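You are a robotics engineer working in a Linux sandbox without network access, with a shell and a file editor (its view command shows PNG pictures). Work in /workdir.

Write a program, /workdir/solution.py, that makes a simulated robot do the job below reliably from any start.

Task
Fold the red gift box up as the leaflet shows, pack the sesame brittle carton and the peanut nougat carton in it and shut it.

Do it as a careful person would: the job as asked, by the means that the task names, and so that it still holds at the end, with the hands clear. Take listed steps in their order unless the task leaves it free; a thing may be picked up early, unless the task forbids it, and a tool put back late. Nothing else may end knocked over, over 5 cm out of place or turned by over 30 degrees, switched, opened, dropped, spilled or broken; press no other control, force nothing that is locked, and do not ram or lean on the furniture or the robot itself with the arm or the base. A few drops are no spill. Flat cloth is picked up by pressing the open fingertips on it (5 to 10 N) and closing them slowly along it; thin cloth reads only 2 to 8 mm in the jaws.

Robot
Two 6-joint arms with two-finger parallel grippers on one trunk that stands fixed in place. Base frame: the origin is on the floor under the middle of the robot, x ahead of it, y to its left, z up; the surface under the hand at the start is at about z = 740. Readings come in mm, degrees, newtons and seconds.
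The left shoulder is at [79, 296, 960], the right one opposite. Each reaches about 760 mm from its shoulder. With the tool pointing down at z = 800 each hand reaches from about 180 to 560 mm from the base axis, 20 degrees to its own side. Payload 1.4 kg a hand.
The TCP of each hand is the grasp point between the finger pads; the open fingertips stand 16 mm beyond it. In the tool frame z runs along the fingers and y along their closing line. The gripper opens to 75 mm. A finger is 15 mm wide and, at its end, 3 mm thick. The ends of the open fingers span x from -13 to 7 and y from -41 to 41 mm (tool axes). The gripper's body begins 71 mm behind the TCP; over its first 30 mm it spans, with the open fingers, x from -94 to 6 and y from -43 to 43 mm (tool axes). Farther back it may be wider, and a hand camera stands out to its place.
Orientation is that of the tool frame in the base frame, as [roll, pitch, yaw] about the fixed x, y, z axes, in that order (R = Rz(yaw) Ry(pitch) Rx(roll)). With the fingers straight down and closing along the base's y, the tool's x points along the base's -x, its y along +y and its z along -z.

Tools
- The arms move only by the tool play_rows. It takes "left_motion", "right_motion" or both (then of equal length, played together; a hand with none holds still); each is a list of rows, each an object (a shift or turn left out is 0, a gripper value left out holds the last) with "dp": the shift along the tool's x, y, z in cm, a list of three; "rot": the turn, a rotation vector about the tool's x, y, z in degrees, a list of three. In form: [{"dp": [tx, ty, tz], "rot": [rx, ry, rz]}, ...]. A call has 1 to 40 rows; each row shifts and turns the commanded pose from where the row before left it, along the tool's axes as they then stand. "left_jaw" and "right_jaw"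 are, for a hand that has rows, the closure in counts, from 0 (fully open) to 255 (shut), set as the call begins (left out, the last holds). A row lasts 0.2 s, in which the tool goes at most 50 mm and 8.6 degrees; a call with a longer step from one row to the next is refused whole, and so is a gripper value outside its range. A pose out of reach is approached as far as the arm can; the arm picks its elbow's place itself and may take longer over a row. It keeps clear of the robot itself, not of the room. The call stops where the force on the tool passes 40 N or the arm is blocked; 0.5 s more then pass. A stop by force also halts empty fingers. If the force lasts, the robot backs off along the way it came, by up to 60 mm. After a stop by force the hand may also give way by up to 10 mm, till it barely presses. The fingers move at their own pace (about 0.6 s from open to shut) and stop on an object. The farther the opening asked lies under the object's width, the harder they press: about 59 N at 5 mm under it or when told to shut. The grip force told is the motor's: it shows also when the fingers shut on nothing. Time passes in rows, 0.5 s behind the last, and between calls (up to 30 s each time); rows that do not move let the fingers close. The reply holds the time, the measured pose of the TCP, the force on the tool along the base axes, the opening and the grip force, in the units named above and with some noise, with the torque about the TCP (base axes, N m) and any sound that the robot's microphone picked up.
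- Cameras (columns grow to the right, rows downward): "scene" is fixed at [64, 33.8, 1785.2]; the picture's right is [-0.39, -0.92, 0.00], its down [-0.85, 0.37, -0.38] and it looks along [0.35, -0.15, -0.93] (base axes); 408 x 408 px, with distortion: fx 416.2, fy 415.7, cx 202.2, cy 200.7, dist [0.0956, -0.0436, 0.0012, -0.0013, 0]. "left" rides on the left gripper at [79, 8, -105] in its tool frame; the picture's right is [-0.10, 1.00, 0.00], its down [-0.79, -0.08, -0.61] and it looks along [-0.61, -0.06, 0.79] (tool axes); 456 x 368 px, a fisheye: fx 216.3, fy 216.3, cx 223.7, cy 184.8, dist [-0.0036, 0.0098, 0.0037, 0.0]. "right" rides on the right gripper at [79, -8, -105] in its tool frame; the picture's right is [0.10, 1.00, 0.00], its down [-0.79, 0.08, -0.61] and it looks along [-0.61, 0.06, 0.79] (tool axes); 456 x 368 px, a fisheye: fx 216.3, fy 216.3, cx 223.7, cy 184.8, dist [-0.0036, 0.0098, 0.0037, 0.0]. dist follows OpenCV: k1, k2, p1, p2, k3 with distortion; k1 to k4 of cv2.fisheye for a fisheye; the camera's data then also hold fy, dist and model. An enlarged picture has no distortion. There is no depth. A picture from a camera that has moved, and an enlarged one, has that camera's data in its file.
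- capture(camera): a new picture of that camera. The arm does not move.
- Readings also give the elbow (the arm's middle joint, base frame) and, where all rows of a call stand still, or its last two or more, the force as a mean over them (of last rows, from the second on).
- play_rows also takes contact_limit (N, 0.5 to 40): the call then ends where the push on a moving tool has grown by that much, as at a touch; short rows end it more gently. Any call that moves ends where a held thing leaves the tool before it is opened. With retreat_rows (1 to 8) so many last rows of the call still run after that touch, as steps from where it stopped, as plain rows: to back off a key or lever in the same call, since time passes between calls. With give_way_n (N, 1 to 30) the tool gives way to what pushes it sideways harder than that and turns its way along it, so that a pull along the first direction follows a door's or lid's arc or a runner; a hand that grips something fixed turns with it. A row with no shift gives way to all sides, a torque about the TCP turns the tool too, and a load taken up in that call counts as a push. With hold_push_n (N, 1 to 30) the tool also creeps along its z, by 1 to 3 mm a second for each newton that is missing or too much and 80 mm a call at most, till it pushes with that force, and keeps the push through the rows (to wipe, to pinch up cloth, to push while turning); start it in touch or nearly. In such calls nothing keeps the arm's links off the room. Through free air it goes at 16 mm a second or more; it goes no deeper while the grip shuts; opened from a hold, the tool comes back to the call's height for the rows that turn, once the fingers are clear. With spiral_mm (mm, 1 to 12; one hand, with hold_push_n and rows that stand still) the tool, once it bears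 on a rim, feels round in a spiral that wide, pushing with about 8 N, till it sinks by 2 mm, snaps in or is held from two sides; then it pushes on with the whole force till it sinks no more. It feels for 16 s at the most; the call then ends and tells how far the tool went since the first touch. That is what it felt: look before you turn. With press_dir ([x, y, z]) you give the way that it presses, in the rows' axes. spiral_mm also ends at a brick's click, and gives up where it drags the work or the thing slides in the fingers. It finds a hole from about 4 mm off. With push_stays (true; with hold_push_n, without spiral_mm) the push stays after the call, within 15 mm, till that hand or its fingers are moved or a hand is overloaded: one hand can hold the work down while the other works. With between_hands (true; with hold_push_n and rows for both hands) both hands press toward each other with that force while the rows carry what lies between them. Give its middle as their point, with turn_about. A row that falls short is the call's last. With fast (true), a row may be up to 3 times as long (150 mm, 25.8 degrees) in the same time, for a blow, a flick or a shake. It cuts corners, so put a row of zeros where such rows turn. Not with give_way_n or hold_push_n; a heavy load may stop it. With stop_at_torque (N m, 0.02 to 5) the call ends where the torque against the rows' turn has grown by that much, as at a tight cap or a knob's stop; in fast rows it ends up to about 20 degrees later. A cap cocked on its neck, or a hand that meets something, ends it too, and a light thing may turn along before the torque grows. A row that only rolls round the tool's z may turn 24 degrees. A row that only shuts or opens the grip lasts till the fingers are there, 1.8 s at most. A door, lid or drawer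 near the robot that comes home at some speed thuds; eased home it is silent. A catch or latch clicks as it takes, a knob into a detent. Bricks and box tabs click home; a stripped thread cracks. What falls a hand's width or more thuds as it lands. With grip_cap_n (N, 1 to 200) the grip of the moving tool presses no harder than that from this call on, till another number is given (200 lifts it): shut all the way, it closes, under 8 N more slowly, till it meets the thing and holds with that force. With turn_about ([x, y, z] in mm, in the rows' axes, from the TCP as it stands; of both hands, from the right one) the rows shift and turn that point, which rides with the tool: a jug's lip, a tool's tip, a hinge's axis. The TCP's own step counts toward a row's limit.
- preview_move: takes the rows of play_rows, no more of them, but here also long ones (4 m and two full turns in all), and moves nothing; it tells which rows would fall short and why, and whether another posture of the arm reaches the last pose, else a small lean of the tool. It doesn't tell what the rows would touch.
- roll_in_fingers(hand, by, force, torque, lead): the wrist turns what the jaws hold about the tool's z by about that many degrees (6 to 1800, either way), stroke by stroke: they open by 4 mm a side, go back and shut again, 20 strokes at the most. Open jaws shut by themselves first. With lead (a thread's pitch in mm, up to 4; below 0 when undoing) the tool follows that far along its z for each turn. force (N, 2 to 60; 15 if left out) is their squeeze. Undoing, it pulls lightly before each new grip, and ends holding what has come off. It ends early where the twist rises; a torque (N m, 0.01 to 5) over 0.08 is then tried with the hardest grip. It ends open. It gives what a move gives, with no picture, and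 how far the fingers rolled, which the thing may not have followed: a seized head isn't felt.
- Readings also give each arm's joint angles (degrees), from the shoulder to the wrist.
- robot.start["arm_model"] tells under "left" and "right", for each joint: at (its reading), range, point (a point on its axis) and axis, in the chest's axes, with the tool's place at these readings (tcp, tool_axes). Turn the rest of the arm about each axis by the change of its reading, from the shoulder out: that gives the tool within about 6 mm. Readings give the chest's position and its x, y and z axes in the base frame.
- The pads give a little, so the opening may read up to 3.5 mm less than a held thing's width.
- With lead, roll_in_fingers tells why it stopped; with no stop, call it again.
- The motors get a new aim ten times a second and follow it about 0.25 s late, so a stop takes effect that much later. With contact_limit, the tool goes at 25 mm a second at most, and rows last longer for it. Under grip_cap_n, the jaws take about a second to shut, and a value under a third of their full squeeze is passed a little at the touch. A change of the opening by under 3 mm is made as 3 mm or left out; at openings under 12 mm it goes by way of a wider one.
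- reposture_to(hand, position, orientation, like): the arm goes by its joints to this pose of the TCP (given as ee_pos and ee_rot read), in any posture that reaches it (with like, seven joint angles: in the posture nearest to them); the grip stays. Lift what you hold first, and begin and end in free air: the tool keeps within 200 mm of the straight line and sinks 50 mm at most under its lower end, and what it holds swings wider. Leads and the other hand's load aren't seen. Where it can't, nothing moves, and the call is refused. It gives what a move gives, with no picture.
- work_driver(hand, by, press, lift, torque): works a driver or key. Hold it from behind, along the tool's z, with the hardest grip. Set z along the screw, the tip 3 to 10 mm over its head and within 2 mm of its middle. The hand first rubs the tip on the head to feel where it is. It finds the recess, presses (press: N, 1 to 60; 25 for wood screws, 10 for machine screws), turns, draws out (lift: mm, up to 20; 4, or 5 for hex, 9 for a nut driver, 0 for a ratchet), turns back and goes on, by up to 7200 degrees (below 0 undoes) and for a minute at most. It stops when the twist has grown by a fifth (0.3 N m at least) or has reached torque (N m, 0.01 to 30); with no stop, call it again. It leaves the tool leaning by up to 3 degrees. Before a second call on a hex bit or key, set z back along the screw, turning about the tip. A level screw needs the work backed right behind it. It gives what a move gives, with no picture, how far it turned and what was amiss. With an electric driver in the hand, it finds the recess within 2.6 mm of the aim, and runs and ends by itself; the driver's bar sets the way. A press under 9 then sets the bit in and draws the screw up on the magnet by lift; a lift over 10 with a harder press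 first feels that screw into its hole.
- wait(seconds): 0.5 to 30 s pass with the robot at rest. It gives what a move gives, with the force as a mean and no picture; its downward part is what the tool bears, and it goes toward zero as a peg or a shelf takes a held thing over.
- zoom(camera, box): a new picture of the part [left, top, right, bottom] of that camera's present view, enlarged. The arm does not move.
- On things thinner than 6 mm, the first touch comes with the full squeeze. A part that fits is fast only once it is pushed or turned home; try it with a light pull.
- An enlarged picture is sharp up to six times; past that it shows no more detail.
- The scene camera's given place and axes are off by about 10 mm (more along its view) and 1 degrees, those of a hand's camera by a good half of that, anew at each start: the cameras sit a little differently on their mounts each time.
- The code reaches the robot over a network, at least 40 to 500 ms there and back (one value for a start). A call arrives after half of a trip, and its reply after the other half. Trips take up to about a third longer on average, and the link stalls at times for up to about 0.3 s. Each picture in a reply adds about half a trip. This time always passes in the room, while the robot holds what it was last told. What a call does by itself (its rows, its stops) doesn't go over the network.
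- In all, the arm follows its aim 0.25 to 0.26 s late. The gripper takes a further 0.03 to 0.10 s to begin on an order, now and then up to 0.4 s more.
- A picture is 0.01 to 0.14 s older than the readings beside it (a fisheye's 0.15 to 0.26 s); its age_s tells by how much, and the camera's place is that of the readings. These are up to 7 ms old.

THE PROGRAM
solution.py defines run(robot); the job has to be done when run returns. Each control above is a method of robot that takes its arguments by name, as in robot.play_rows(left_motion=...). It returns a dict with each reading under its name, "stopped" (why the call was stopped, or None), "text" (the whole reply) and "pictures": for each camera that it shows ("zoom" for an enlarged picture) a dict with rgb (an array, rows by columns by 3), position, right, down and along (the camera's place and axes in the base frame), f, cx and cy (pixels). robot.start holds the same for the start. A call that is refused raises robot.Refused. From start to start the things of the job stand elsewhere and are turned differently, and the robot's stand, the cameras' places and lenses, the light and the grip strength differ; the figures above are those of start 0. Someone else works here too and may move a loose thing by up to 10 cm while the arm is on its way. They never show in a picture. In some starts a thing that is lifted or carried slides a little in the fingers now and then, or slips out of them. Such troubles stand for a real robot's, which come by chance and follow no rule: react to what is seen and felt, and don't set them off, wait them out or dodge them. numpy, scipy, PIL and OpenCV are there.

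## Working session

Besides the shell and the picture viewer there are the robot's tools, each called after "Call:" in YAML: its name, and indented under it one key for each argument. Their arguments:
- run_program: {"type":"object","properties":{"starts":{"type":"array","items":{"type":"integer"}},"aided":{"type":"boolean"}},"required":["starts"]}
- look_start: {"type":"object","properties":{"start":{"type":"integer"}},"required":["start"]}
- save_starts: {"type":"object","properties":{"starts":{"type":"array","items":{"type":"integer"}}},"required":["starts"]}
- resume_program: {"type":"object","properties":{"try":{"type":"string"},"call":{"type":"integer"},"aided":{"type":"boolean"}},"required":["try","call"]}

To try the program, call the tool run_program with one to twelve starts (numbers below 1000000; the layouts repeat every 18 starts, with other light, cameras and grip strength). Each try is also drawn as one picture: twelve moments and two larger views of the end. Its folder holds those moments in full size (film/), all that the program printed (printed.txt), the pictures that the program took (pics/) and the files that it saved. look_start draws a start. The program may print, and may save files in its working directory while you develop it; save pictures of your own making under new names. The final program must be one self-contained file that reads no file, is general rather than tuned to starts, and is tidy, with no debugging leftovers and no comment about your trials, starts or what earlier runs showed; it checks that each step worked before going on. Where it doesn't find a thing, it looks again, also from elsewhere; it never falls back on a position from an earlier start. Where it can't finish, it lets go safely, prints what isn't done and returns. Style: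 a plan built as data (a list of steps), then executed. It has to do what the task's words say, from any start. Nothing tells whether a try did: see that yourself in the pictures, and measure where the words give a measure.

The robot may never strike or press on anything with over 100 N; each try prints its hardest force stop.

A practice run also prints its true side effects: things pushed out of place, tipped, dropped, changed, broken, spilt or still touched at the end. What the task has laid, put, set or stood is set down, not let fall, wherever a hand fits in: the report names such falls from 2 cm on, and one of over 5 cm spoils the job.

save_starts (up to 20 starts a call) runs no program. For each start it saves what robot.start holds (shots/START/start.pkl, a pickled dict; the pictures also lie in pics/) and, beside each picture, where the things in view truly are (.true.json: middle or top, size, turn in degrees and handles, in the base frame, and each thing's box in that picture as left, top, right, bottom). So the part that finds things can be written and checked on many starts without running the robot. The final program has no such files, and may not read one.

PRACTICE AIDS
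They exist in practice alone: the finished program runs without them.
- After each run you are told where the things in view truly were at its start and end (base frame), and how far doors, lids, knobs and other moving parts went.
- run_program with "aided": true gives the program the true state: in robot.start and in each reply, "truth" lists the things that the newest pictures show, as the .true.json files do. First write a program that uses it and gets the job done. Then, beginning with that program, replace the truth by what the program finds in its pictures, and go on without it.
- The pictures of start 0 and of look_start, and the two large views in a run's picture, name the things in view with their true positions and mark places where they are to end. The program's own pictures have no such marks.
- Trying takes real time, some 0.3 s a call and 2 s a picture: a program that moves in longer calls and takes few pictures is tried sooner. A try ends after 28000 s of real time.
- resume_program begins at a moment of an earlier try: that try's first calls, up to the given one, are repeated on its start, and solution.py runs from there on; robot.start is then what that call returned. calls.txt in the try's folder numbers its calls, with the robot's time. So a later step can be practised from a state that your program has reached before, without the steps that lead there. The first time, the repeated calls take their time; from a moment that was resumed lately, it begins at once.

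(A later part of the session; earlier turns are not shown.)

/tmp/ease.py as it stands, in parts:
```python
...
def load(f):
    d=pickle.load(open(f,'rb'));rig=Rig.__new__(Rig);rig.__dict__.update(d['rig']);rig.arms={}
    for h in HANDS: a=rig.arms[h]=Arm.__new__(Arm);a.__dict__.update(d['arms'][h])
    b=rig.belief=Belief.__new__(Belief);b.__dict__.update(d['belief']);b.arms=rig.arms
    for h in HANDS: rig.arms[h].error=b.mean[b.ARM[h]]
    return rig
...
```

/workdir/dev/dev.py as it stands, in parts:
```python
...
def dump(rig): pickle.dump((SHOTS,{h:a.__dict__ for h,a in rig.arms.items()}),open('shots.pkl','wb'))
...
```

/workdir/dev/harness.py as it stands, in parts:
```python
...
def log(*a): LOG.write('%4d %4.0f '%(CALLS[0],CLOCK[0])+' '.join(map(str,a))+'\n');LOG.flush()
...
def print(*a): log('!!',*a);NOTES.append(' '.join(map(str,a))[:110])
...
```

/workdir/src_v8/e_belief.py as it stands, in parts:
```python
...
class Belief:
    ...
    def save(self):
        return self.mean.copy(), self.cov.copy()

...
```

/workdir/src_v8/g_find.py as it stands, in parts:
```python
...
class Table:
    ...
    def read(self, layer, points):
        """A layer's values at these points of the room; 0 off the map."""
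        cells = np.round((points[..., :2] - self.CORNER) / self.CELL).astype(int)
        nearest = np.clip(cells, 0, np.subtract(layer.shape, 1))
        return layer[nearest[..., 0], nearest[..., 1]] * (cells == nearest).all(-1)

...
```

View /tmp/v.png

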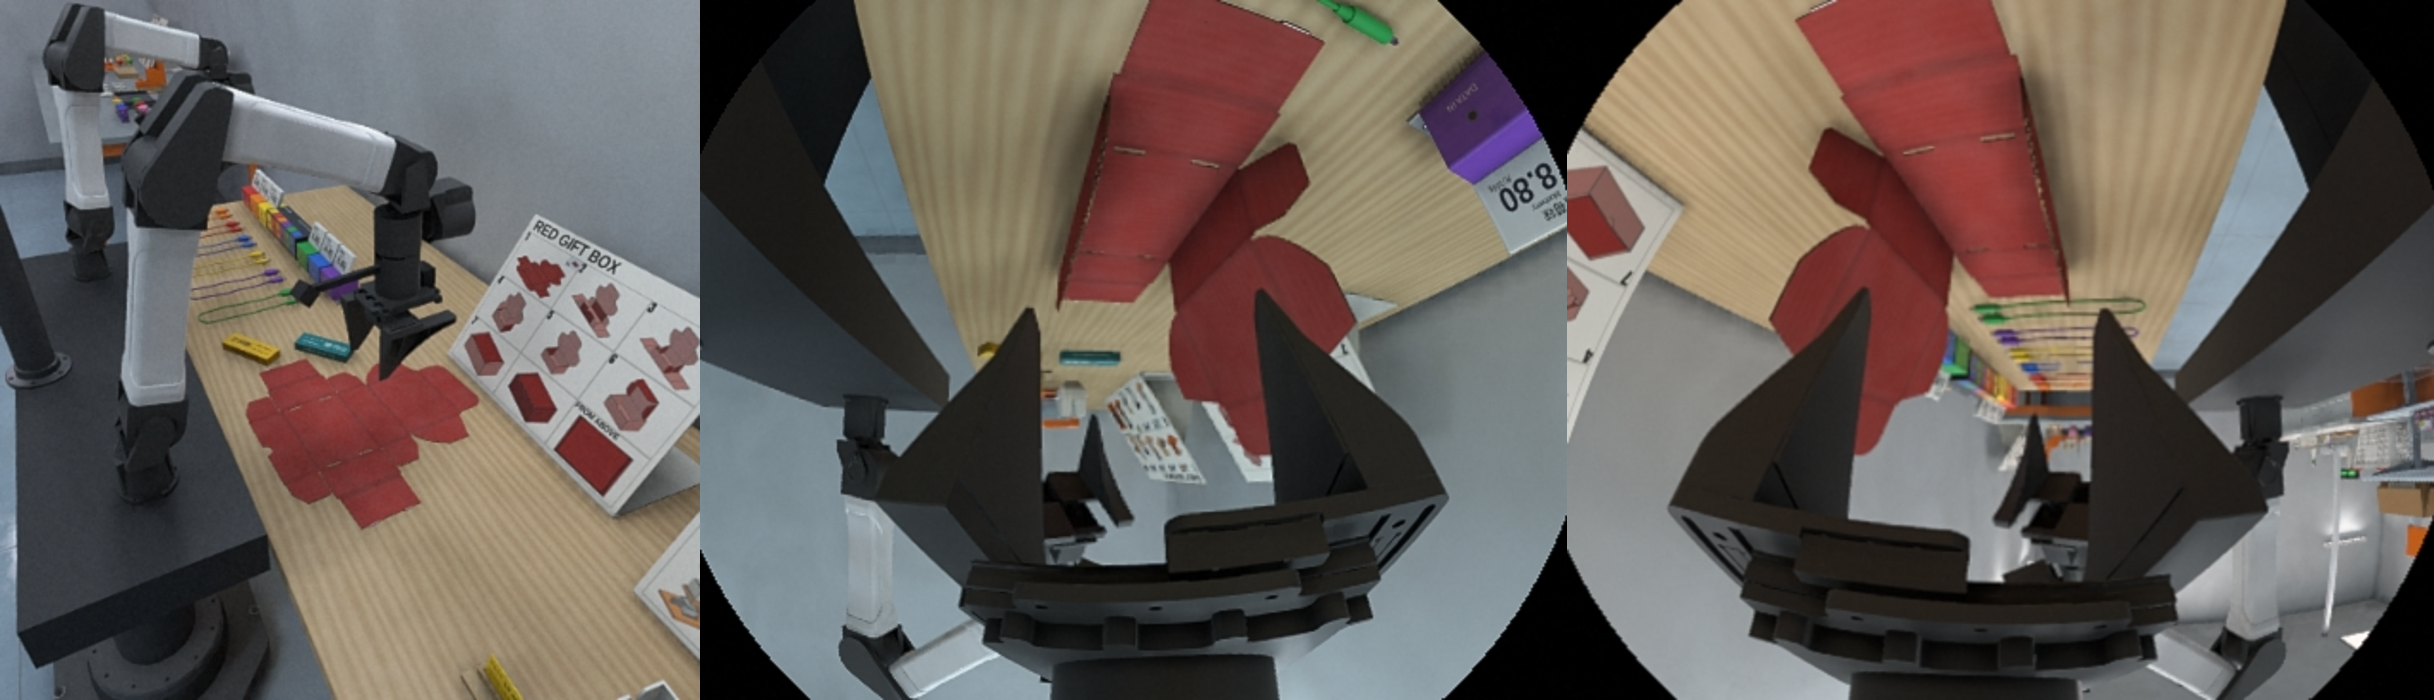

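```bash
cd /workdir; cat > /tmp/scan.py <<'E'
import re,glob,collections,numpy as np,sys
pat=re.compile(r'([lr])\[([^\]]*)\] d\[([^\]]*)\] F\[([^\]]*)\]')
rec=collections.defaultdict(list)
for d in sorted(glob.glob('runs/08[4-9]_*')+glob.glob('runs/09*')):
    s=int(d.split('start')[1])
    try: L=open(d+'/log.txt').read().splitlines()
    except: continue
    step=''
    for l in L:
        if 'STEP' in l: step=l.split('STEP')[1].split()[0]
        if ' mv ' not in l: continue
        where=re.sub(r':\d+','',l.split(' mv ')[1].split()[0])
        for h,p,dd,F in pat.findall(l):
            p=np.array(p.split(),float);dd=np.array(dd.split(),float);F=np.array(F.split(),float)
            rec[where].append((np.linalg.norm(F),np.linalg.norm(dd),s%18,d[5:],step,h,p,dd,F,'stopped' in l))
for w,r in sorted(rec.items()):
    f=np.array([x[0] for x in r]); dd=np.array([x[1] for x in r])
    print(f'{w:45s} n={len(r):5d} F med {np.median(f):4.1f} p95 {np.percentile(f,95):4.1f} max {f.max():4.1f} | d med {np.median(dd):4.1f} p95 {np.percentile(dd,95):4.1f} max {dd.max():4.1f} stops {sum(x[9] for x in r)}')
import pickle; pickle.dump(dict(rec),open('/tmp/rec.pkl','wb'))
E
python3 /tmp/scan.py
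```

```text
bend<fold_ear                                 n=  756 F med  3.7 p95  5.4 max  6.7 | d med  3.0 p95  6.2 max  7.5 stops 0
bend<raise_back_wall                          n=  721 F med  6.9 p95 19.5 max 23.3 | d med  8.9 p95 13.9 max 21.6 stops 0
bend<raise_front_wall                         n=  192 F med  5.5 p95  8.8 max 10.4 | d med  3.3 p95  5.0 max 14.1 stops 0
bend<roll_over                                n=  655 F med  3.5 p95  5.4 max 25.4 | d med  3.5 p95  5.4 max 55.1 stops 0
carry<carry                                   n=  230 F med  2.2 p95  5.7 max  9.4 | d med  3.3 p95  9.3 max 15.2 stops 0
carry<pack                                    n=  217 F med  2.2 p95  4.1 max  5.5 | d med  3.0 p95  6.4 max 15.4 stops 0
carry<park                                    n=   94 F med  3.2 p95  6.4 max  8.5 | d med  4.2 p95  8.4 max 11.2 stops 0
carry<set_down                                n=  370 F med  1.4 p95  4.2 max  8.5 | d med  3.3 p95  6.4 max  8.6 stops 0
carry<take                                    n=  191 F med  3.2 p95  5.0 max  6.8 | d med  5.0 p95 12.8 max 16.8 stops 0
drag                                          n=  110 F med  2.2 p95  8.8 max 14.1 | d med  2.4 p95  6.6 max 14.9 stops 0
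drag<arrange                                  n= 4490 F med  2.4 p95  9.3 max 15.3 | d med  2.4 p95  7.1 max 25.0 stops 0
enter_wings                                   n=  448 F med  2.4 p95  4.1 max  7.1 | d med  2.2 p95  3.7 max  6.4 stops 0
fold_ear                                      n=  758 F med  3.0 p95  4.5 max 24.1 | d med  2.8 p95  5.8 max 24.4 stops 2
fold_tuck                                     n=  275 F med  3.3 p95  5.4 max  7.5 | d med  2.2 p95  4.3 max  7.7 stops 0
fold_wings                                    n= 1050 F med  3.0 p95  5.1 max  6.8 | d med  2.4 p95  4.8 max 10.8 stops 0
free_front_wall                               n=   16 F med  2.2 p95  3.3 max  3.6 | d med  2.4 p95 37.9 max 40.0 stops 0
free_front_wall<fold_tuck                     n=  110 F med  2.4 p95  3.7 max  4.1 | d med  1.7 p95  3.6 max  4.4 stops 0
free_front_wall<lock_side_wall                n=  262 F med  2.4 p95  3.5 max  4.1 | d med  2.2 p95  4.0 max  6.0 stops 0
free_front_wall<pull                          n=  118 F med  2.0 p95  3.3 max  3.7 | d med  1.7 p95  4.9 max  6.6 stops 0
free_front_wall<raise_side_wall               n=  252 F med  2.2 p95  3.2 max  4.1 | d med  2.2 p95  3.5 max  5.0 stops 0
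grip<shut_lid                                 n=  522 F med  2.4 p95  4.2 max  5.7 | d med  4.1 p95  7.3 max 13.7 stops 0
learn_arms<calibrate                          n=  504 F med  2.4 p95  4.9 max  7.3 | d med  1.4 p95  3.3 max  4.9 stops 0
learn_arms<survey                             n=  486 F med  2.4 p95  5.0 max  8.3 | d med  1.4 p95  3.7 max  5.9 stops 0
lift_wing                                     n=  134 F med  2.4 p95  4.6 max  5.1 | d med  2.4 p95  3.9 max  5.7 stops 0
lock_side_wall                                n=  151 F med  2.2 p95  4.1 max 25.5 | d med  2.2 p95 17.7 max 37.5 stops 0
make_way<learn_arms                           n=  252 F med  2.4 p95  4.7 max  5.4 | d med  2.2 p95  4.1 max  6.5 stops 0
make_way<prise                                n=  138 F med  2.2 p95  3.8 max  4.9 | d med  1.7 p95  4.1 max  5.2 stops 0
make_way<shut_lid                             n=   58 F med  2.9 p95  4.5 max  5.0 | d med  2.6 p95  4.1 max  4.6 stops 0
make_way<take                                 n=  249 F med  2.8 p95  4.6 max  5.8 | d med  2.4 p95  3.7 max  4.6 stops 0
park<clear                                    n=  117 F med  3.0 p95  4.2 max  4.6 | d med  2.0 p95  3.6 max  5.9 stops 0
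pin<fold_ear                                  n=  514 F med 12.0 p95 26.4 max 29.3 | d med  3.7 p95  7.3 max  9.8 stops 0
pin<pinch_flat_wing                           n=  254 F med  9.1 p95 26.5 max 29.4 | d med  3.7 p95  8.1 max 10.8 stops 0
pin<raise_back_wall                           n=   32 F med 11.2 p95 25.1 max 26.1 | d med  4.0 p95  8.1 max  8.1 stops 0
pin<raise_front_wall                          n=  132 F med 12.7 p95 26.2 max 30.4 | d med  4.1 p95  7.5 max 10.7 stops 0
pinch                                         n=    8 F med  2.3 p95  4.0 max  4.1 | d med  2.0 p95  5.4 max  6.7 stops 0
pinch<fold_tuck                               n=   55 F med  3.2 p95  4.5 max  5.4 | d med  2.2 p95  3.2 max  4.4 stops 0
pinch<fold_wings                              n=  122 F med  2.4 p95  4.2 max  4.6 | d med  2.2 p95  4.9 max  5.1 stops 0
pinch<pinch_flat_wing                         n=  126 F med  2.2 p95  3.5 max  4.5 | d med  2.2 p95  3.7 max  5.4 stops 0
pinch<pinch_front_wall                        n=  391 F med  2.2 p95  3.6 max  7.1 | d med  3.0 p95  4.7 max 23.1 stops 0
pinch<raise_back_wall                         n=  111 F med  3.0 p95  4.2 max  6.2 | d med  7.1 p95 10.2 max 11.0 stops 0
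pinch<straighten_back_wall                    n=  128 F med  2.4 p95  3.7 max  4.5 | d med  1.7 p95  3.0 max  4.4 stops 0
pinch_flat_wing<raise_back_wall               n=  253 F med  2.4 p95  5.1 max  6.4 | d med  5.2 p95 10.0 max 11.6 stops 0
pinch_front_wall                              n=   16 F med  3.3 p95  4.3 max  4.5 | d med  3.0 p95  4.6 max  4.7 stops 0
pinch_front_wall<fold_tuck                    n=  116 F med  2.4 p95  4.2 max  6.4 | d med  3.0 p95  4.9 max 35.4 stops 0
pinch_front_wall<lock_side_wall               n=  270 F med  2.4 p95  4.5 max  5.4 | d med  2.8 p95  5.1 max  5.9 stops 0
pinch_front_wall<pull                         n=  118 F med  2.4 p95  4.5 max  5.1 | d med  3.0 p95  4.7 max  7.1 stops 0
pinch_front_wall<raise_side_wall              n=  262 F med  2.4 p95  4.4 max  5.7 | d med  3.0 p95  5.0 max  6.2 stops 0
press_tabs_home<lock_side_wall                n=  908 F med  4.6 p95 14.1 max 26.2 | d med  4.1 p95 21.4 max 99.4 stops 0
prise<lift_front_wall                         n=  820 F med 10.2 p95 19.4 max 21.1 | d med  3.3 p95  5.2 max 13.1 stops 4
prise<lift_wing                               n=  726 F med 10.4 p95 16.2 max 18.5 | d med  3.0 p95  5.1 max 20.3 stops 1
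pull                                          n=   15 F med  2.8 p95  3.9 max  4.1 | d med  3.7 p95  7.3 max  7.8 stops 0
pull<arrange                                  n=   44 F med  3.3 p95  4.5 max  5.4 | d med  4.8 p95  7.1 max  7.5 stops 0
r[                                            n=   14 F med  2.7 p95  4.1 max  4.1 | d med  3.0 p95 17.9 max 18.4 stops 0
r[100                                         n=    5 F med  1.4 p95  2.7 max  3.0 | d med  1.0 p95  2.2 max  2.4 stops 0
r[101                                         n=    3 F med  2.0 p95  2.2 max  2.2 | d med  1.7 p95  3.2 max  3.3 stops 0
r[114                                         n=    2 F med  2.9 p95  3.0 max  3.0 | d med  4.7 p95  5.6 max  5.7 stops 0
raise_back_wall                               n=  332 F med  3.0 p95  6.1 max  9.0 | d med  5.9 p95  9.3 max 12.9 stops 0
raise_front_wall                              n=  192 F med  2.4 p95  5.8 max  7.3 | d med  2.4 p95  4.2 max  8.3 stops 0
raise_side_wall                               n=  884 F med  2.4 p95  4.5 max  7.3 | d med  1.7 p95  4.1 max 42.2 stops 0
roll_over<lock_side_wall                      n=  398 F med  2.8 p95  4.4 max 35.6 | d med  3.5 p95  7.3 max 59.6 stops 0
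set_down<pack                                 n=  342 F med  2.0 p95  4.1 max  7.3 | d med  2.2 p95  4.4 max 11.2 stops 0
set_down<park                                 n=  351 F med  1.7 p95  3.3 max  5.7 | d med  2.8 p95  5.1 max  7.3 stops 0
shove                                         n=   24 F med  3.2 p95  9.9 max 10.2 | d med  1.8 p95  4.5 max  5.8 stops 0
shove<arrange                                 n=   16 F med  3.5 p95  6.2 max  6.8 | d med  2.2 p95  4.2 max  4.2 stops 0
shut_lid                                      n=  348 F med  3.6 p95  6.1 max 10.4 | d med  3.4 p95  7.3 max 13.6 stops 0
straighten_back_wall<lock_side_wall           n=  256 F med  3.0 p95  4.6 max  6.2 | d med  2.4 p95  5.4 max  6.0 stops 0
take<pack                                     n=  566 F med  2.0 p95  4.2 max  8.2 | d med  2.4 p95  4.6 max 10.2 stops 0
take<park                                     n=  546 F med  2.2 p95  4.2 max  5.9 | d med  2.2 p95  4.2 max  9.5 stops 0
take<take                                     n=  393 F med  2.2 p95  4.6 max  7.1 | d med  2.4 p95  4.4 max  6.5 stops 0
unpin<fold_ear                                n=  252 F med  2.2 p95  3.3 max  4.4 | d med  1.7 p95  3.3 max  4.5 stops 0
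unpin<pinch_flat_wing                         n=   63 F med  4.6 p95  7.0 max  7.7 | d med  2.2 p95  3.7 max  4.2 stops 0
unpin<raise_back_wall                         n=   79 F med  2.2 p95  3.6 max  3.7 | d med  2.0 p95  4.1 max  4.5 stops 0
unpin<raise_front_wall                        n=   64 F med  2.4 p95  3.6 max  4.1 | d med  2.2 p95  3.1 max  3.7 stops 0
watch                                         n= 2574 F med  2.1 p95  3.2 max  5.4 | d med  2.2 p95  4.4 max  9.5 stops 0
watch<arrange                                 n=  990 F med  2.2 p95  3.2 max  5.1 | d med  2.2 p95  3.7 max  5.7 stops 0
watch<find_box                                n=  138 F med  2.2 p95  3.3 max  4.0 | d med  2.0 p95  3.8 max  5.4 stops 0
watch<free_front_wall                         n=  376 F med  2.2 p95  3.3 max  4.1 | d med  2.2 p95  3.7 max  6.7 stops 0
watch<learn_arms                              n=  252 F med  2.0 p95  3.2 max  4.4 | d med  2.2 p95  3.7 max  5.2 stops 0
watch<park                                    n=  234 F med  2.0 p95  3.2 max  4.9 | d med  2.2 p95  4.0 max  6.2 stops 0
watch<straighten_back_wall                    n=   64 F med  2.2 p95  3.1 max  4.2 | d med  1.7 p95  2.8 max  3.6 stops 0
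watch<views                                   n=  538 F med  2.4 p95  4.3 max  7.0 | d med  2.0 p95  3.3 max 23.2 stops 0
withdraw                                      n=  237 F med  2.2 p95  4.6 max 21.2 | d med  2.4 p95  6.8 max 13.9 stops 0
```

```bash
cd /workdir; python3 - <<'E'
import pickle,numpy as np
rec=pickle.load(open('/tmp/rec.pkl','rb'))
for w,fl,dl in [('fold_ear',7,9),('bend<roll_over',9,12),('roll_over<lock_side_wall',9,14),('lock_side_wall',9,25),('withdraw',9,20),('raise_side_wall',9,12),('pinch_front_wall<fold_tuck',9,12),('watch<views',9,12),('pinch<pinch_front_wall',9,12),('prise<lift_front_wall',99,12),('prise<lift_wing',99,12),('bend<raise_front_wall',12,10),('bend<raise_back_wall',22,17),('drag<arrange',14,16)]:
    print('##',w)
    for x in rec[w]:
        if x[0]>fl or x[1]>dl or x[9]: print('  ',x[2],x[3],x[4],x[5],x[6],x[7],x[8],x[9])
E
grep -l "INJECT\|inject\|MODE" runs/08[4-9]*/log.txt runs/09*/log.txt | cut -d/ -f2 | tr '\n' ' '
```

```text
## fold_ear
   15 085_start2013 9 l [-101.  111.   20.] [-9.  1. 13.] [-10. -15.  16.] False
   15 087_start3003 9 l [-101.  111.   20.] [-12.  -2.  14.] [-10. -14.  16.] False
   15 088_start4011 9 l [-101.  111.   20.] [-9.  0. 13.] [ -9. -13.  14.] False
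   15 094_start3003 9 l [-101.  111.   20.] [-14.   0.  20.] [0. 0. 2.] True
   15 094_start3003 9 l [-101.  111.   20.] [-7.  2. 18.] [0. 0. 0.] True
   15 094_start3003 9 l [-101.  111.   20.] [-7.  2. 13.] [ -6. -12.  11.] False
## bend<roll_over
   1 085_start2017 13 l [-66. -19.  34.] [-26.   5.  21.] [-10.  -4.  23.] False
   1 085_start2017 13 l [-66. -19.  34.] [-22.  44.  22.] [-7.  4. 11.] False
   1 085_start2017 13 l [-66. -19.  34.] [-23.  45.  22.] [-6.  3. 12.] False
   1 085_start2017 13 l [-66. -19.  34.] [-23.  44.  21.] [-8.  2. 12.] False
   1 085_start2017 13 l [-66. -19.  34.] [-27.   4.  22.] [-10.  -3.  22.] False
   1 085_start2017 13 l [-66. -19.  34.] [-11.  -1.   7.] [-1.  0.  3.] False
   12 088_start4008 14 r [ 72. -18.  82.] [15.  1.  1.] [ 9. -2.  5.] False
   12 088_start4008 14 r [ 72. -18.  82.] [15.  1.  1.] [ 9. -1.  6.] False
   12 088_start4008 14 r [ 72. -18.  82.] [15.  2. -1.] [11. -2.  6.] False
   12 088_start4008 14 r [ 64. -19.  71.] [29.  2. -1.] [16. -2. 11.] False
   12 088_start4008 14 r [ 64. -19.  71.] [29.  2. -2.] [13.  0. 10.] False
   12 088_start4008 14 r [ 64. -19.  71.] [29.  2. -2.] [12.  0.  9.] False
   12 088_start4008 14 r [ 60. -19.  59.] [37.  1.  2.] [14. -1. 13.] False
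   12 088_start4008 14 r [ 61. -19.  45.] [36.  1. 16.] [14. -1. 13.] False
## roll_over<lock_side_wall
   1 085_start2017 13 l [-95. -19.  25.] [-1.  6. 27.] [-12.  -6.  28.] False
   1 085_start2017 13 l [-98. -20.  16.] [ 1.  6. 37.] [-8. -7. 34.] False
   1 085_start2017 13 l [-68. -20.  20.] [-14.   6.  35.] [-8. -2. 30.] False
   1 085_start2017 13 l [-96. -19.  24.] [-2.  5. 26.] [-12.  -9.  26.] False
   1 085_start2017 13 l [-98. -20.  15.] [ 5. 43. 41.] [-6. -2. 22.] False
   1 085_start2017 13 l [-68. -20.  20.] [-10.  43.  36.] [-9. -2. 22.] False
   1 085_start2017 13 l [-96. -19.  24.] [-1.  5. 30.] [-10.  -8.  26.] False
   1 085_start2017 13 l [-98. -20.  15.] [-1.  5. 37.] [-8. -6. 31.] False
   1 085_start2017 13 l [-68. -20.  20.] [-14.   5.  36.] [-8. -2. 29.] False
   1 085_start2017 13 l [-94. -19.  25.] [ 2.  7. 29.] [-9. -5. 24.] False
   1 085_start2017 13 l [-98. -20.  16.] [ 4.  8. 39.] [-7. -6. 28.] False
## lock_side_wall
   1 085_start2017 13 l [-76. -20.  20.] [-23. -13.  -8.] [-4.  0.  0.] False
   1 085_start2017 13 l [-76. -20.  20.] [-24. -13.  -9.] [-5.  0. -2.] False
   1 085_start2017 13 l [-76. -20.  20.] [-3.  5. 37.] [-4. -3. 25.] False
   1 085_start2017 13 l [-76. -20.  20.] [-23. -15.  -4.] [-2.  0. -4.] False
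## withdraw
   12 088_start4008 14 r [ 96. -18.  61.] [ 5.  0. -1.] [15.  0. 15.] False
## raise_side_wall
   10 088_start4006 11 r [212. -18.  14.] [10.  0. 41.] [ 1. -1.  2.] False
## pinch_front_wall<fold_tuck
   12 088_start4008 18 l [-46. -54.  37.] [23. 19. 19.] [2. 1. 6.] False
## watch<views
   11 085_start2009 0 l [ 263. -369.  210.] [-18.  -9.  -1.] [ 5.  3. -3.] False
   11 088_start4007 0 l [ 264. -370.  210.] [-20. -11.  -4.] [ 3.  2. -1.] False
## pinch<pinch_front_wall
   12 088_start4008 18 l [-46. -54.  37.] [17. 10. 12.] [-1. -1.  7.] False
## prise<lift_front_wall
   1 084_start1009 3 r [-29. -82.   2.] [-1. -2.  1.] [ 0.  0. -1.] True
   10 085_start2008 3 r [-28. -82.   2.] [-1. -1.  1.] [-1. -1.  0.] True
   5 088_start4001 3 r [-29. -81.   2.] [-1. -3.  0.] [-1.  1.  1.] True
   1 094_start5005 3 r [-28. -83.   2.] [-3. -1.  1.] [ 0. -1.  0.] True
   1 094_start5005 3 r [-28. -90.  10.] [  1. -13.   1.] [-2. -1.  8.] False
## prise<lift_wing
   2 084_start1010 2 r [ 86. 176.  18.] [ 14.  -7. -10.] [-2.  2. 13.] False
   2 085_start2000 2 r [ 86. 179.  19.] [-11.  -2. -17.] [-3.  0. 11.] False
   12 087_start3000 2 r [ 93. 180.   4.] [-1. -3.  2.] [ 0. -1.  0.] True
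   2 087_start3008 2 r [ 84. 177.  18.] [11. -5. -6.] [ 8. -1. 13.] False
## bend<raise_front_wall
   10 084_start1018 6 r [ 30. -16.  28.] [  7. -10.  -7.] [ 2. -4.  2.] False
## bend<raise_back_wall
   0 084_start1008 4 r [92. 10. 97.] [  6. -19.  -4.] [5. 1. 5.] False
   9 084_start1017 4 r [ 92. -27.  60.] [7. 3. 4.] [10. -8. 18.] False
   7 085_start2005 4 r [92. 10. 97.] [  9. -19.  -5.] [6. 2. 5.] False
   10 085_start2008 4 r [ 92. -20.  70.] [ 9. -1.  0.] [13. -6. 17.] False
   13 085_start2011 4 r [92. 10. 97.] [  7. -15.  -5.] [3. 3. 3.] False
   16 085_start2014 4 r [92. 10. 97.] [  6. -16.  -8.] [1. 5. 2.] False
   17 085_start2015 4 r [ 92. -20.  70.] [ 8. -1.  1.] [12. -7. 18.] False
   17 087_start3005 4 r [92. 10. 97.] [  5. -17.  -5.] [5. 4. 4.] False
   17 087_start3005 4 r [ 92. -20.  70.] [ 9. -2.  1.] [13. -6. 18.] False
   0 087_start3006 4 r [92. 10. 97.] [  6. -18.  -4.] [6. 1. 6.] False
   4 087_start3010 4 r [ 92. -20.  70.] [ 9. -2.  1.] [12. -6. 19.] False
   4 087_start3010 4 r [ 92. -27.  60.] [8. 4. 5.] [14. -6. 16.] False
   4 088_start4000 4 r [92. 10. 97.] [  3. -17.  -3.] [4. 4. 6.] False
   6 088_start4002 4 r [92. 10. 97.] [  7. -16.  -2.] [6. 1. 5.] False
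   10 088_start4006 4 r [92. 10. 97.] [  6. -16.  -6.] [5. 3. 5.] False
   1 090_start5005 4 r [92. 10. 97.] [  5. -17.  -6.] [3. 2. 4.] False
   15 094_start3003 4 r [92. 10. 97.] [  3. -17.  -3.] [ 5. -1.  4.] False
   0 094_start3006 4 r [ 92. -20.  70.] [10. -3.  2.] [13. -6. 17.] False
   2 094_start3008 4 r [ 92. -20.  70.] [ 9. -5.  2.] [11. -7. 18.] False
## drag<arrange
   2 084_start1010 1 l [-241. -163.    3.] [ 6. 18. 10.] [0. 1. 4.] False
   2 084_start1010 1 l [-102.  -93.    3.] [ 3. 15. 10.] [0. 2. 5.] False
   2 084_start1010 7 l [-176.  -57.    3.] [ 2. 21.  8.] [-1.  3.  7.] False
   2 084_start1010 7 l [-176.  -38.    3.] [ 1. 16.  8.] [-1.  2.  4.] False
   3 084_start1011 5 l [-174.   63.    3.] [  0. -22.   1.] [ 0. -3.  8.] False
   3 084_start1011 5 l [-173.   13.    3.] [ -1. -17.   1.] [-1. -3.  8.] False
   3 084_start1011 5 l [-173.    1.    3.] [ -1. -16.   1.] [ 0. -4.  9.] False
   16 084_start1024 5 l [-173.  -17.    3.] [-2. -3.  2.] [-2. -1. 14.] False
   16 084_start1024 5 r [158.  72.   3.] [  1. -23.   1.] [ 2. -3.  7.] False
   16 084_start1024 5 r [167.  18.   3.] [  4. -20.   1.] [ 2. -5. 10.] False
   16 085_start2014 5 l [-173.  -17.    3.] [-1. -3.  2.] [-2. -2. 15.] False
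   16 085_start2014 5 r [173. -17.   3.] [ 0. -4.  2.] [ 4. -2. 14.] False
   16 085_start2014 5 r [169.  77.   3.] [  0. -17.   1.] [ 1. -1.  8.] False
   16 087_start3004 5 l [-173.  -18.    3.] [-1. -3.  2.] [-1.  0. 15.] False
   16 087_start3004 5 r [168.  14.   3.] [  3. -16.   1.] [ 1. -3.  8.] False
   1 087_start3007 1 l [-75.  74.   3.] [ -8. -19.   0.] [-2. -4.  7.] False
   10 088_start4006 11 r [171.  23.   3.] [  3. -24.   2.] [ 0. -2.  9.] False
   10 088_start4006 11 r [175.  15.   3.] [  0. -16.   2.] [ 2. -1.  9.] False
   2 090_start1010 1 l [-243. -153.    3.] [ 5. 16. 10.] [0. 3. 3.] False
   2 090_start1010 1 l [-104.  -92.    3.] [ 3. 13.  9.] [0. 0. 4.] False
   2 090_start1010 7 l [-180.  -56.    3.] [ 2. 18.  8.] [0. 2. 5.] False
   2 090_start1010 7 l [-177.  -36.    3.] [ 3. 15.  7.] [-2.  1.  6.] False
   2 090_start1010 8 l [-174.  -17.    3.] [-2. -1.  7.] [ 0. -2. 14.] False
   2 090_start1010 8 l [-179.  -34.    3.] [ 2. 15.  8.] [1. 2. 4.] False
   1 090_start5005 1 l [-74.  75.   3.] [ -8. -20.   0.] [-1. -2.  8.] False
   3 094_start1011 5 r [166.  16.   3.] [  5. -17.   2.] [ 0. -3.  9.] False
   16 094_start1024 5 l [-174.  -17.    3.] [-1. -3.  2.] [-3. -3. 14.] False
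   16 094_start1024 5 r [157.  73.   3.] [  1. -25.   1.] [ 1. -5. 10.] False
   16 094_start1024 5 r [167.  19.   3.] [  4. -21.   1.] [ 0. -4.  9.] False
   1 094_start3007 1 l [-74.  74.   3.] [ -7. -18.   0.] [-1. -2.  6.] False
   1 094_start5005 1 l [-74.  74.   3.] [ -8. -16.   0.] [ 1. -1.  5.] False
088_start4000 088_start4001 088_start4002 088_start4003 088_start4004 088_start4005 088_start4006 088_start4007 088_start4008 088_start4009 088_start4010 088_start4011 094_start1011 094_start1024 094_start2019 094_start3000 094_start3002 094_start3003 094_start3006 094_start3007 094_start3008 094_start3009 094_start3010 094_start5005 
```

```bash
cd /workdir; for d in runs/0[89]*; do s=${d##*start}; if [ $((s % 18)) = 11 ] && [ -f $d/log.txt ]; then echo "== $d"; grep -E "watch.*views" $d/log.txt | cut -c1-170; fi; done; python3 - <<'E'
from PIL import Image
import glob
d='runs/088_start4007/pics/'
fs=['shots/11/pics/000_scene.png']+sorted(glob.glob(d+'04[0-9]_left.png'))[:2]
print(fs)
ims=[Image.open(f).convert('RGB') for f in fs]
ims=[i.resize((int(i.width*600/i.height),600)) for i in ims]
W=sum(i.width for i in ims); o=Image.new('RGB',(W,600)); x=0
for i in ims: o.paste(i,(x,0)); x+=i.width
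o.save('/tmp/v.png')
E
```

```text
== runs/080_start700031
   1    4   mv watch:1238<views:1203  l[-200  -40  210] d[ 1  0 -2] F[-1 -1 -1] o75.1 r[200 -40 210] d[ 0  0 -1] F[-1  0  1] o75.1  
  10    8   mv watch:1238<views:1203  l[-190   10  190] d[ 0 -1  1] F[2 2 1] o75.1 r[190  10 190] d[-1  0  1] F[0 2 0] o75.1  
  39   56   mv watch:1238<views:1203  l[ 264 -370  210] d[-16  -8  -3] F[-1 -1  0] o75.1 r[ 37 335 210] d[ 1  0 -2] F[ 2  0 -2] o75.1  
== runs/085_start2009
   1    3   mv watch:1238<views:1203  l[-200  -40  210] d[ 1  0 -1] F[-1 -2 -1] o75.0 r[200 -40 210] d[1 1 0] F[0 2 1] o75.0  
  10    8   mv watch:1238<views:1203  l[-190   10  190] d[1 0 1] F[2 2 0] o75.0 r[190  10 190] d[-1  0  2] F[0 2 1] o75.0  
  39   57   mv watch:1238<views:1203  l[ 263 -369  210] d[-18  -9  -1] F[ 5  3 -3] o75.0 r[ 40 336 210] d[ 0  1 -2] F[ 3 -1  0] o75.0  
 290  479   mv watch:1238<views:1203  l[-200  -40  210] d[ 0  1 -2] F[ 0 -2 -1] o75.0 r[200 -40 210] d[ 0 -1 -1] F[-1  1  0] o75.0  
 295  484   mv watch:1238<views:1203  l[-190   10  190] d[0 0 0] F[1 2 1] o75.0 r[190  10 190] d[-1  0  1] F[-1  1  0] o75.0  
 316  544   mv watch:1238<views:1203  l[-200  -40  210] d[ 0  0 -2] F[ 0 -2 -1] o75.0 r[200 -40 210] d[ 0  0 -2] F[-1 -3 -1] o75.0  
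 321  549   mv watch:1238<views:1203  l[-190   10  190] d[ 0  0 -1] F[0 3 1] o75.0 r[190  10 190] d[-1  0  0] F[-1  2  0] o75.0  
== runs/088_start4007
   1    4   mv watch:1238<views:1203  l[-200  -40  210] d[-1  0 -1] F[0 0 1] o74.9 r[200 -40 210] d[-1 -1 -2] F[ 2 -2  0] o74.9  
  10   11   mv watch:1238<views:1203  l[-190   10  190] d[ 0 -1  1] F[1 2 1] o74.9 r[190  10 190] d[0 0 1] F[-1  2  0] o74.9  
  40   68   mv watch:1238<views:1203  l[ 264 -370  210] d[-20 -11  -4] F[ 3  2 -1] o74.9 r[ 41 336 210] d[ 0  0 -1] F[ 3  0 -2] o74.9  
 556 1109   mv watch:1238<views:1203  l[-200  -40  210] d[ 0  0 -1] F[-1 -2 -1] o74.9 r[200 -40 210] d[ 1  0 -1] F[ 0 -2 -1] o74.6  
 561 1114   mv watch:1238<views:1203  l[-190   10  190] d[1 0 1] F[1 2 0] o74.9 r[190  10 190] d[-1 -1  0] F[0 2 0] o74.6  
['shots/11/pics/000_scene.png']
```

View /tmp/v.png

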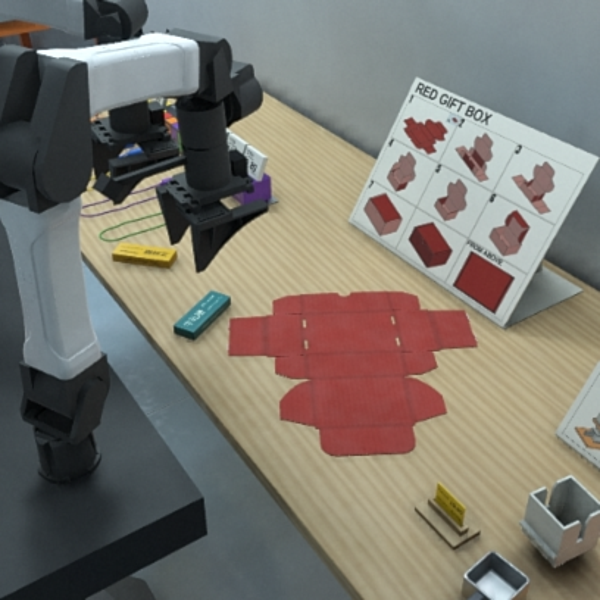

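```bash
cd /workdir; cat /tmp/ease.py; cat src/d_arm.py | sed -n 1,110p; python3 -c "
import json;d=json.load(open('shots/15/pics/000_scene.true.json'));print(json.dumps(d)[:1500])"; ls runs | grep -E "^(085|087)" | tr '\n' ' '
```

```text
import glob,pickle,numpy as np
exec(open('/workdir/final_v1.py').read())
np.set_printoptions(precision=1,suppress=True,linewidth=200)
def load(f):
    d=pickle.load(open(f,'rb'));rig=Rig.__new__(Rig);rig.__dict__.update(d['rig']);rig.arms={}
    for h in HANDS: a=rig.arms[h]=Arm.__new__(Arm);a.__dict__.update(d['arms'][h])
    b=rig.belief=Belief.__new__(Belief);b.__dict__.update(d['belief']);b.arms=rig.arms
    for h in HANDS: rig.arms[h].error=b.mean[b.ARM[h]]
    return rig
if __name__=='__main__':
  keys=[(161,-46,17),(125,-33,18),(105,-24,20),(92,-18,22),(125,-36,5),(125,-36,-10),(105,-28,5),(105,-28,-10),(92,-22,10),(92,-22,0),(92,-22,-10)]
  print(keys)
  for f in sorted(glob.glob('/workdir/runs/087_*/ck_06.pkl')):
    rig=load(f);p=rig.belief.pose
    print(f[14:27],p,np.array([rig.ease('right',[in_room('right',lid_lift(*k),p)],2) for k in keys]),
      np.array([rig.ease('right',[in_room('right',backed_off(lid_lift(*k),55),p)],30) for k in (keys[3],keys[8])]))
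# ---------------------------------------------------------------- the arms

TIP = np.array([1.0, 0.0, 16.0])                            # end of the shut fingers, in the tool frame
STIFFNESS = np.radians([80, 80, 80, 10, 10, 10]) * 1000     # N mm for each degree that a joint trails
STICTION = np.array([0.28, 0.85, 0.45, 0.52, 0.57, 0.42])   # degrees by which a moving joint trails
BACKLASH = np.array([0.18, 0.05, 0.03, 0.08, 0.06, 0.04])
SAG = np.array([0.0, 0.054, 0.138, 0.2, 0.6, 0.0]) / 1000   # degrees unseen by the motor, for each N mm
FINGER_BACK = ring(np.array([(6.5, -62), (6.5, 16), (-4, 16), (-14, 2), (-30, -18), (-48, -34), (-65, -43), (-90, -50)]), 2)
FINGER_THICKNESS = np.interp(-FINGER_BACK[:, 1], [-16, 0, 15, 35, 55, 70], [3, 5.5, 8, 15, 23, 24])
HOUSING = np.array([(85, 0, -121, 22), *product([-44], [0], (-110, -150, -190), [20]),     # balls: x, y, z and radius
                    *product((-88, -44, 1), (-37, 0, 37), (-68, -95), [0])])
TRUNK_FRONT, TRUNK_HEIGHTS = 157, (790, 858)                # the part of the robot that stands out toward the table
# What a start changes: joint offsets, shift and tilt of the arm's base, shift and tilt of the camera.
ARM_ERROR = vec(np.zeros(9), -0.15, -0.9, np.zeros(7))
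ARM_SPREAD = vec(1, 1, 1, 4, 1.5, 2.5, [15] * 3, 0.3, 0.3, 0.1, [8] * 3, [0.6] * 3)


def fingers(opening, sides=(-1, 1)):
    """Points all round the fingers, in the tool frame."""
    return np.vstack([np.c_[FINGER_BACK[:, 0], side * (opening / 2 + thick), FINGER_BACK[:, 1]]
                      for side in sides for thick in (0 * FINGER_THICKNESS, FINGER_THICKNESS)])


class Arm:
    """One arm's kinematics, as its motors read them and as they truly are."""
    JOINTS = [0, 1, 3, 4, 5, 6]

    def __init__(self, model, chest, axes):
        axes = np.array(axes, float).T
        self.zero = np.array(model['at'])[self.JOINTS]
        self.range = np.array(model['range'])[self.JOINTS] + [1.0, -1.0]
        self.points = np.array(model['point'])[self.JOINTS] @ axes.T + chest
        self.axes = unit(np.array(model['axis'])[self.JOINTS] @ axes.T)
        self.tcp = axes @ model['tcp'] + chest
        self.tcp_rot = matrix(rotvec(axes @ np.array(model['tool_axes']).T))
        self.error = ARM_ERROR.copy()

    @property
    def limits(self):
        """The readings at which the joints are within their range, both as read and in truth."""
        return self.range - np.c_[np.minimum(self.error[:6], 0), np.maximum(self.error[:6], 0)]

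    def chain(self, q):
        """The tool's place and axes, and a point and the axis of each joint."""
        rot, shift, points, axes = np.eye(3), np.zeros(3), [], []
        for axis, point, angle in zip(self.axes, self.points, q - self.zero):
            points.append(rot @ point + shift)
            axes.append(rot @ axis)
            step = turn(axis, angle)
            rot, shift = rot @ step, shift + rot @ (point - step @ point)
        return rot @ self.tcp + shift, rot @ self.tcp_rot, np.array(points), np.array(axes)

    def sag(self, q):
        p, rot, points, axes = self.chain(q)
        masses = [((points[1] + points[2]) / 2, 1.3, 2), ((points[2] + points[3]) / 2, 1.0, 3), (points[4], 0.45, 4),
                  (points[5], 0.4, 5), (p + rot @ vec(-22, 0, -111), 0.85, 6)]
        torque = np.zeros(6)
        for centre, mass, joints in masses:
            torque[:joints] -= 9.81 * mass * np.cross(axes[:joints], centre - points[:joints])[:, 2]
        return SAG * torque

    def base(self):
        rot = matrix(self.error[9:12])
        return rot, self.points[0] - rot @ self.points[0] + self.error[6:9]

    def true_chain(self, q, lead=0.0):
        """Like chain, but in truth, for readings q of joints that last moved the way of lead."""
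        p, rot, points, axes = self.chain(q + self.error[:6] + self.sag(q) - BACKLASH * lead)
        tilt, shift = self.base()
        return tilt @ p + shift, tilt @ rot, points @ tilt.T + shift, axes @ tilt.T

    def solve(self, p, rot, point, q):
        """The readings, searched from q, at which a point of the tool truly is at p and the tool has these axes.

        Also returns whether the pose is reached; at a joint's limit the axes may be a little off.
        """
        tilt, shift = self.base()
        p, rot, bias = tilt.T @ (p - shift), tilt.T @ rot, self.error[:6] + self.sag(q)
        low, high = self.limits.T
        for lever in [200] * 25 + [15] * 10:
            at, now, points, axes = self.chain(q + bias)
            at = at + now @ point
            miss = vec(p - at, lever * np.radians(rotvec(rot @ now.T)))
            jac = np.vstack([np.cross(axes, at - points).T, lever * axes.T])
            free = np.ones(6, bool)
            for _ in range(2):
                step = np.linalg.solve((jac * free).T @ (jac * free) + lever / 8 * np.eye(6), (jac * free).T @ miss)
                free &= np.where(step > 0, q < high, q > low)
            q = np.clip(q + np.degrees(step * min(1, 0.4 / (np.abs(step).max() + 1e-9))), low, high)
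            if np.abs(miss).max() < 0.05:
                break
        reached = np.linalg.norm(miss[:3]) < 2 and np.degrees(np.linalg.norm(miss[3:]) / lever) < 12
        return np.clip(q + bias - self.error[:6] - self.sag(q), low, high), reached

    def ease(self, q, opening):
        """How far a posture keeps from the joints' limits, a straight elbow and the trunk; below 0 it is too near."""
        p, rot, _, _ = self.chain(q)
        balls = np.vstack([HOUSING, np.pad(fingers(opening), ((0, 0), (0, 1)))])
        x, _, z = (p + balls[:, :3] @ rot.T).T
        outside = np.c_[x - TRUNK_FRONT, np.maximum(TRUNK_HEIGHTS[0] - z, z - TRUNK_HEIGHTS[1])]
        gap = (np.linalg.norm(np.maximum(outside, 0), axis=1) - balls[:, 3]).min()
        return min(np.minimum(q - self.limits[:, 0], self.limits[:, 1] - q).min() - 4, (q[2] - 35) / 2, (gap - 18) / 2)


{"time_s": 0.0, "things": [{"name": "red gift box", "centre": [343.0, -192.0, 741.0], "size": [156.0, 107.0, 2.0], "yaw": -88.0, "tilt": 0, "foot_top_z": [740.0, 742.0], "box": [164, 228, 222, 275]}, {"name": "sesame brittle carton", "centre": [295.0, 74.0, 749.0], "size": [112.0, 40.0, 18.0], "yaw": -57.0, "tilt": 0, "foot_top_z": [740.0, 758.0], "box": [129, 194, 163, 213]}, {"name": "red gift box inside", "top": [347.0, -192.0, 742.0], "size": [117.0, 81.0], "yaw": -88.0}, {"name": "peanut nougat carton", "centre": [427.0, 17.0, 749.0], "size": [112.0, 40.0, 18.0], "yaw": 129.0, "tilt": 0, "foot_top_z": [740.0, 758.0], "box": [171, 194, 206, 212]}, {"name": "red gift box right outer wall", "centre": [347.0, -300.0, 741.0], "moves": "turns", "axis": [-1.0, -0.04, 0.0], "pivot": [346.0, -270.0, 741.0], "now": -0.0, "shut_open": [90.0, 0.0], "box": [186, 261, 234, 291]}, {"name": "red gift box right wall top", "centre":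 [348.0, -331.0, 741.0], "moves": "turns", "axis": [-1.0, -0.04, 0.0], "pivot": [348.0, -328.0, 741.0], "now": 0.0, "shut_open": [90.0, 0.0], "box": [197, 275, 234, 291]}, {"name": "red gift box right inner wall", "centre": [350.0, -362.0, 741.0], "handles": [[350.0, -383.0, 741.0]], "moves": "turns", "axis": [-1.0, -0.04, 0.0], "pivot": [348.0, -333.0, 741.0], "now": 0.0, "shut_open": [90.0, 0.0], "box": [198, 277, 245, 308]}, {"name": "red gift box right back ear", "centre": [428.0, -288.0, 741.0], "handles": [[424.0, -307.0, 741.0]], "moves": "turns", "axis"
085_start2000 085_start2005 085_start2008 085_start2009 085_start2010 085_start2011 085_start2012 085_start2013 085_start2014 085_start2015 085_start2017 085_start2019 087_start3000 087_start3001 087_start3002 087_start3003 087_start3004 087_start3005 087_start3006 087_start3007 087_start3008 087_start3009 087_start3010 087_start3011 
```

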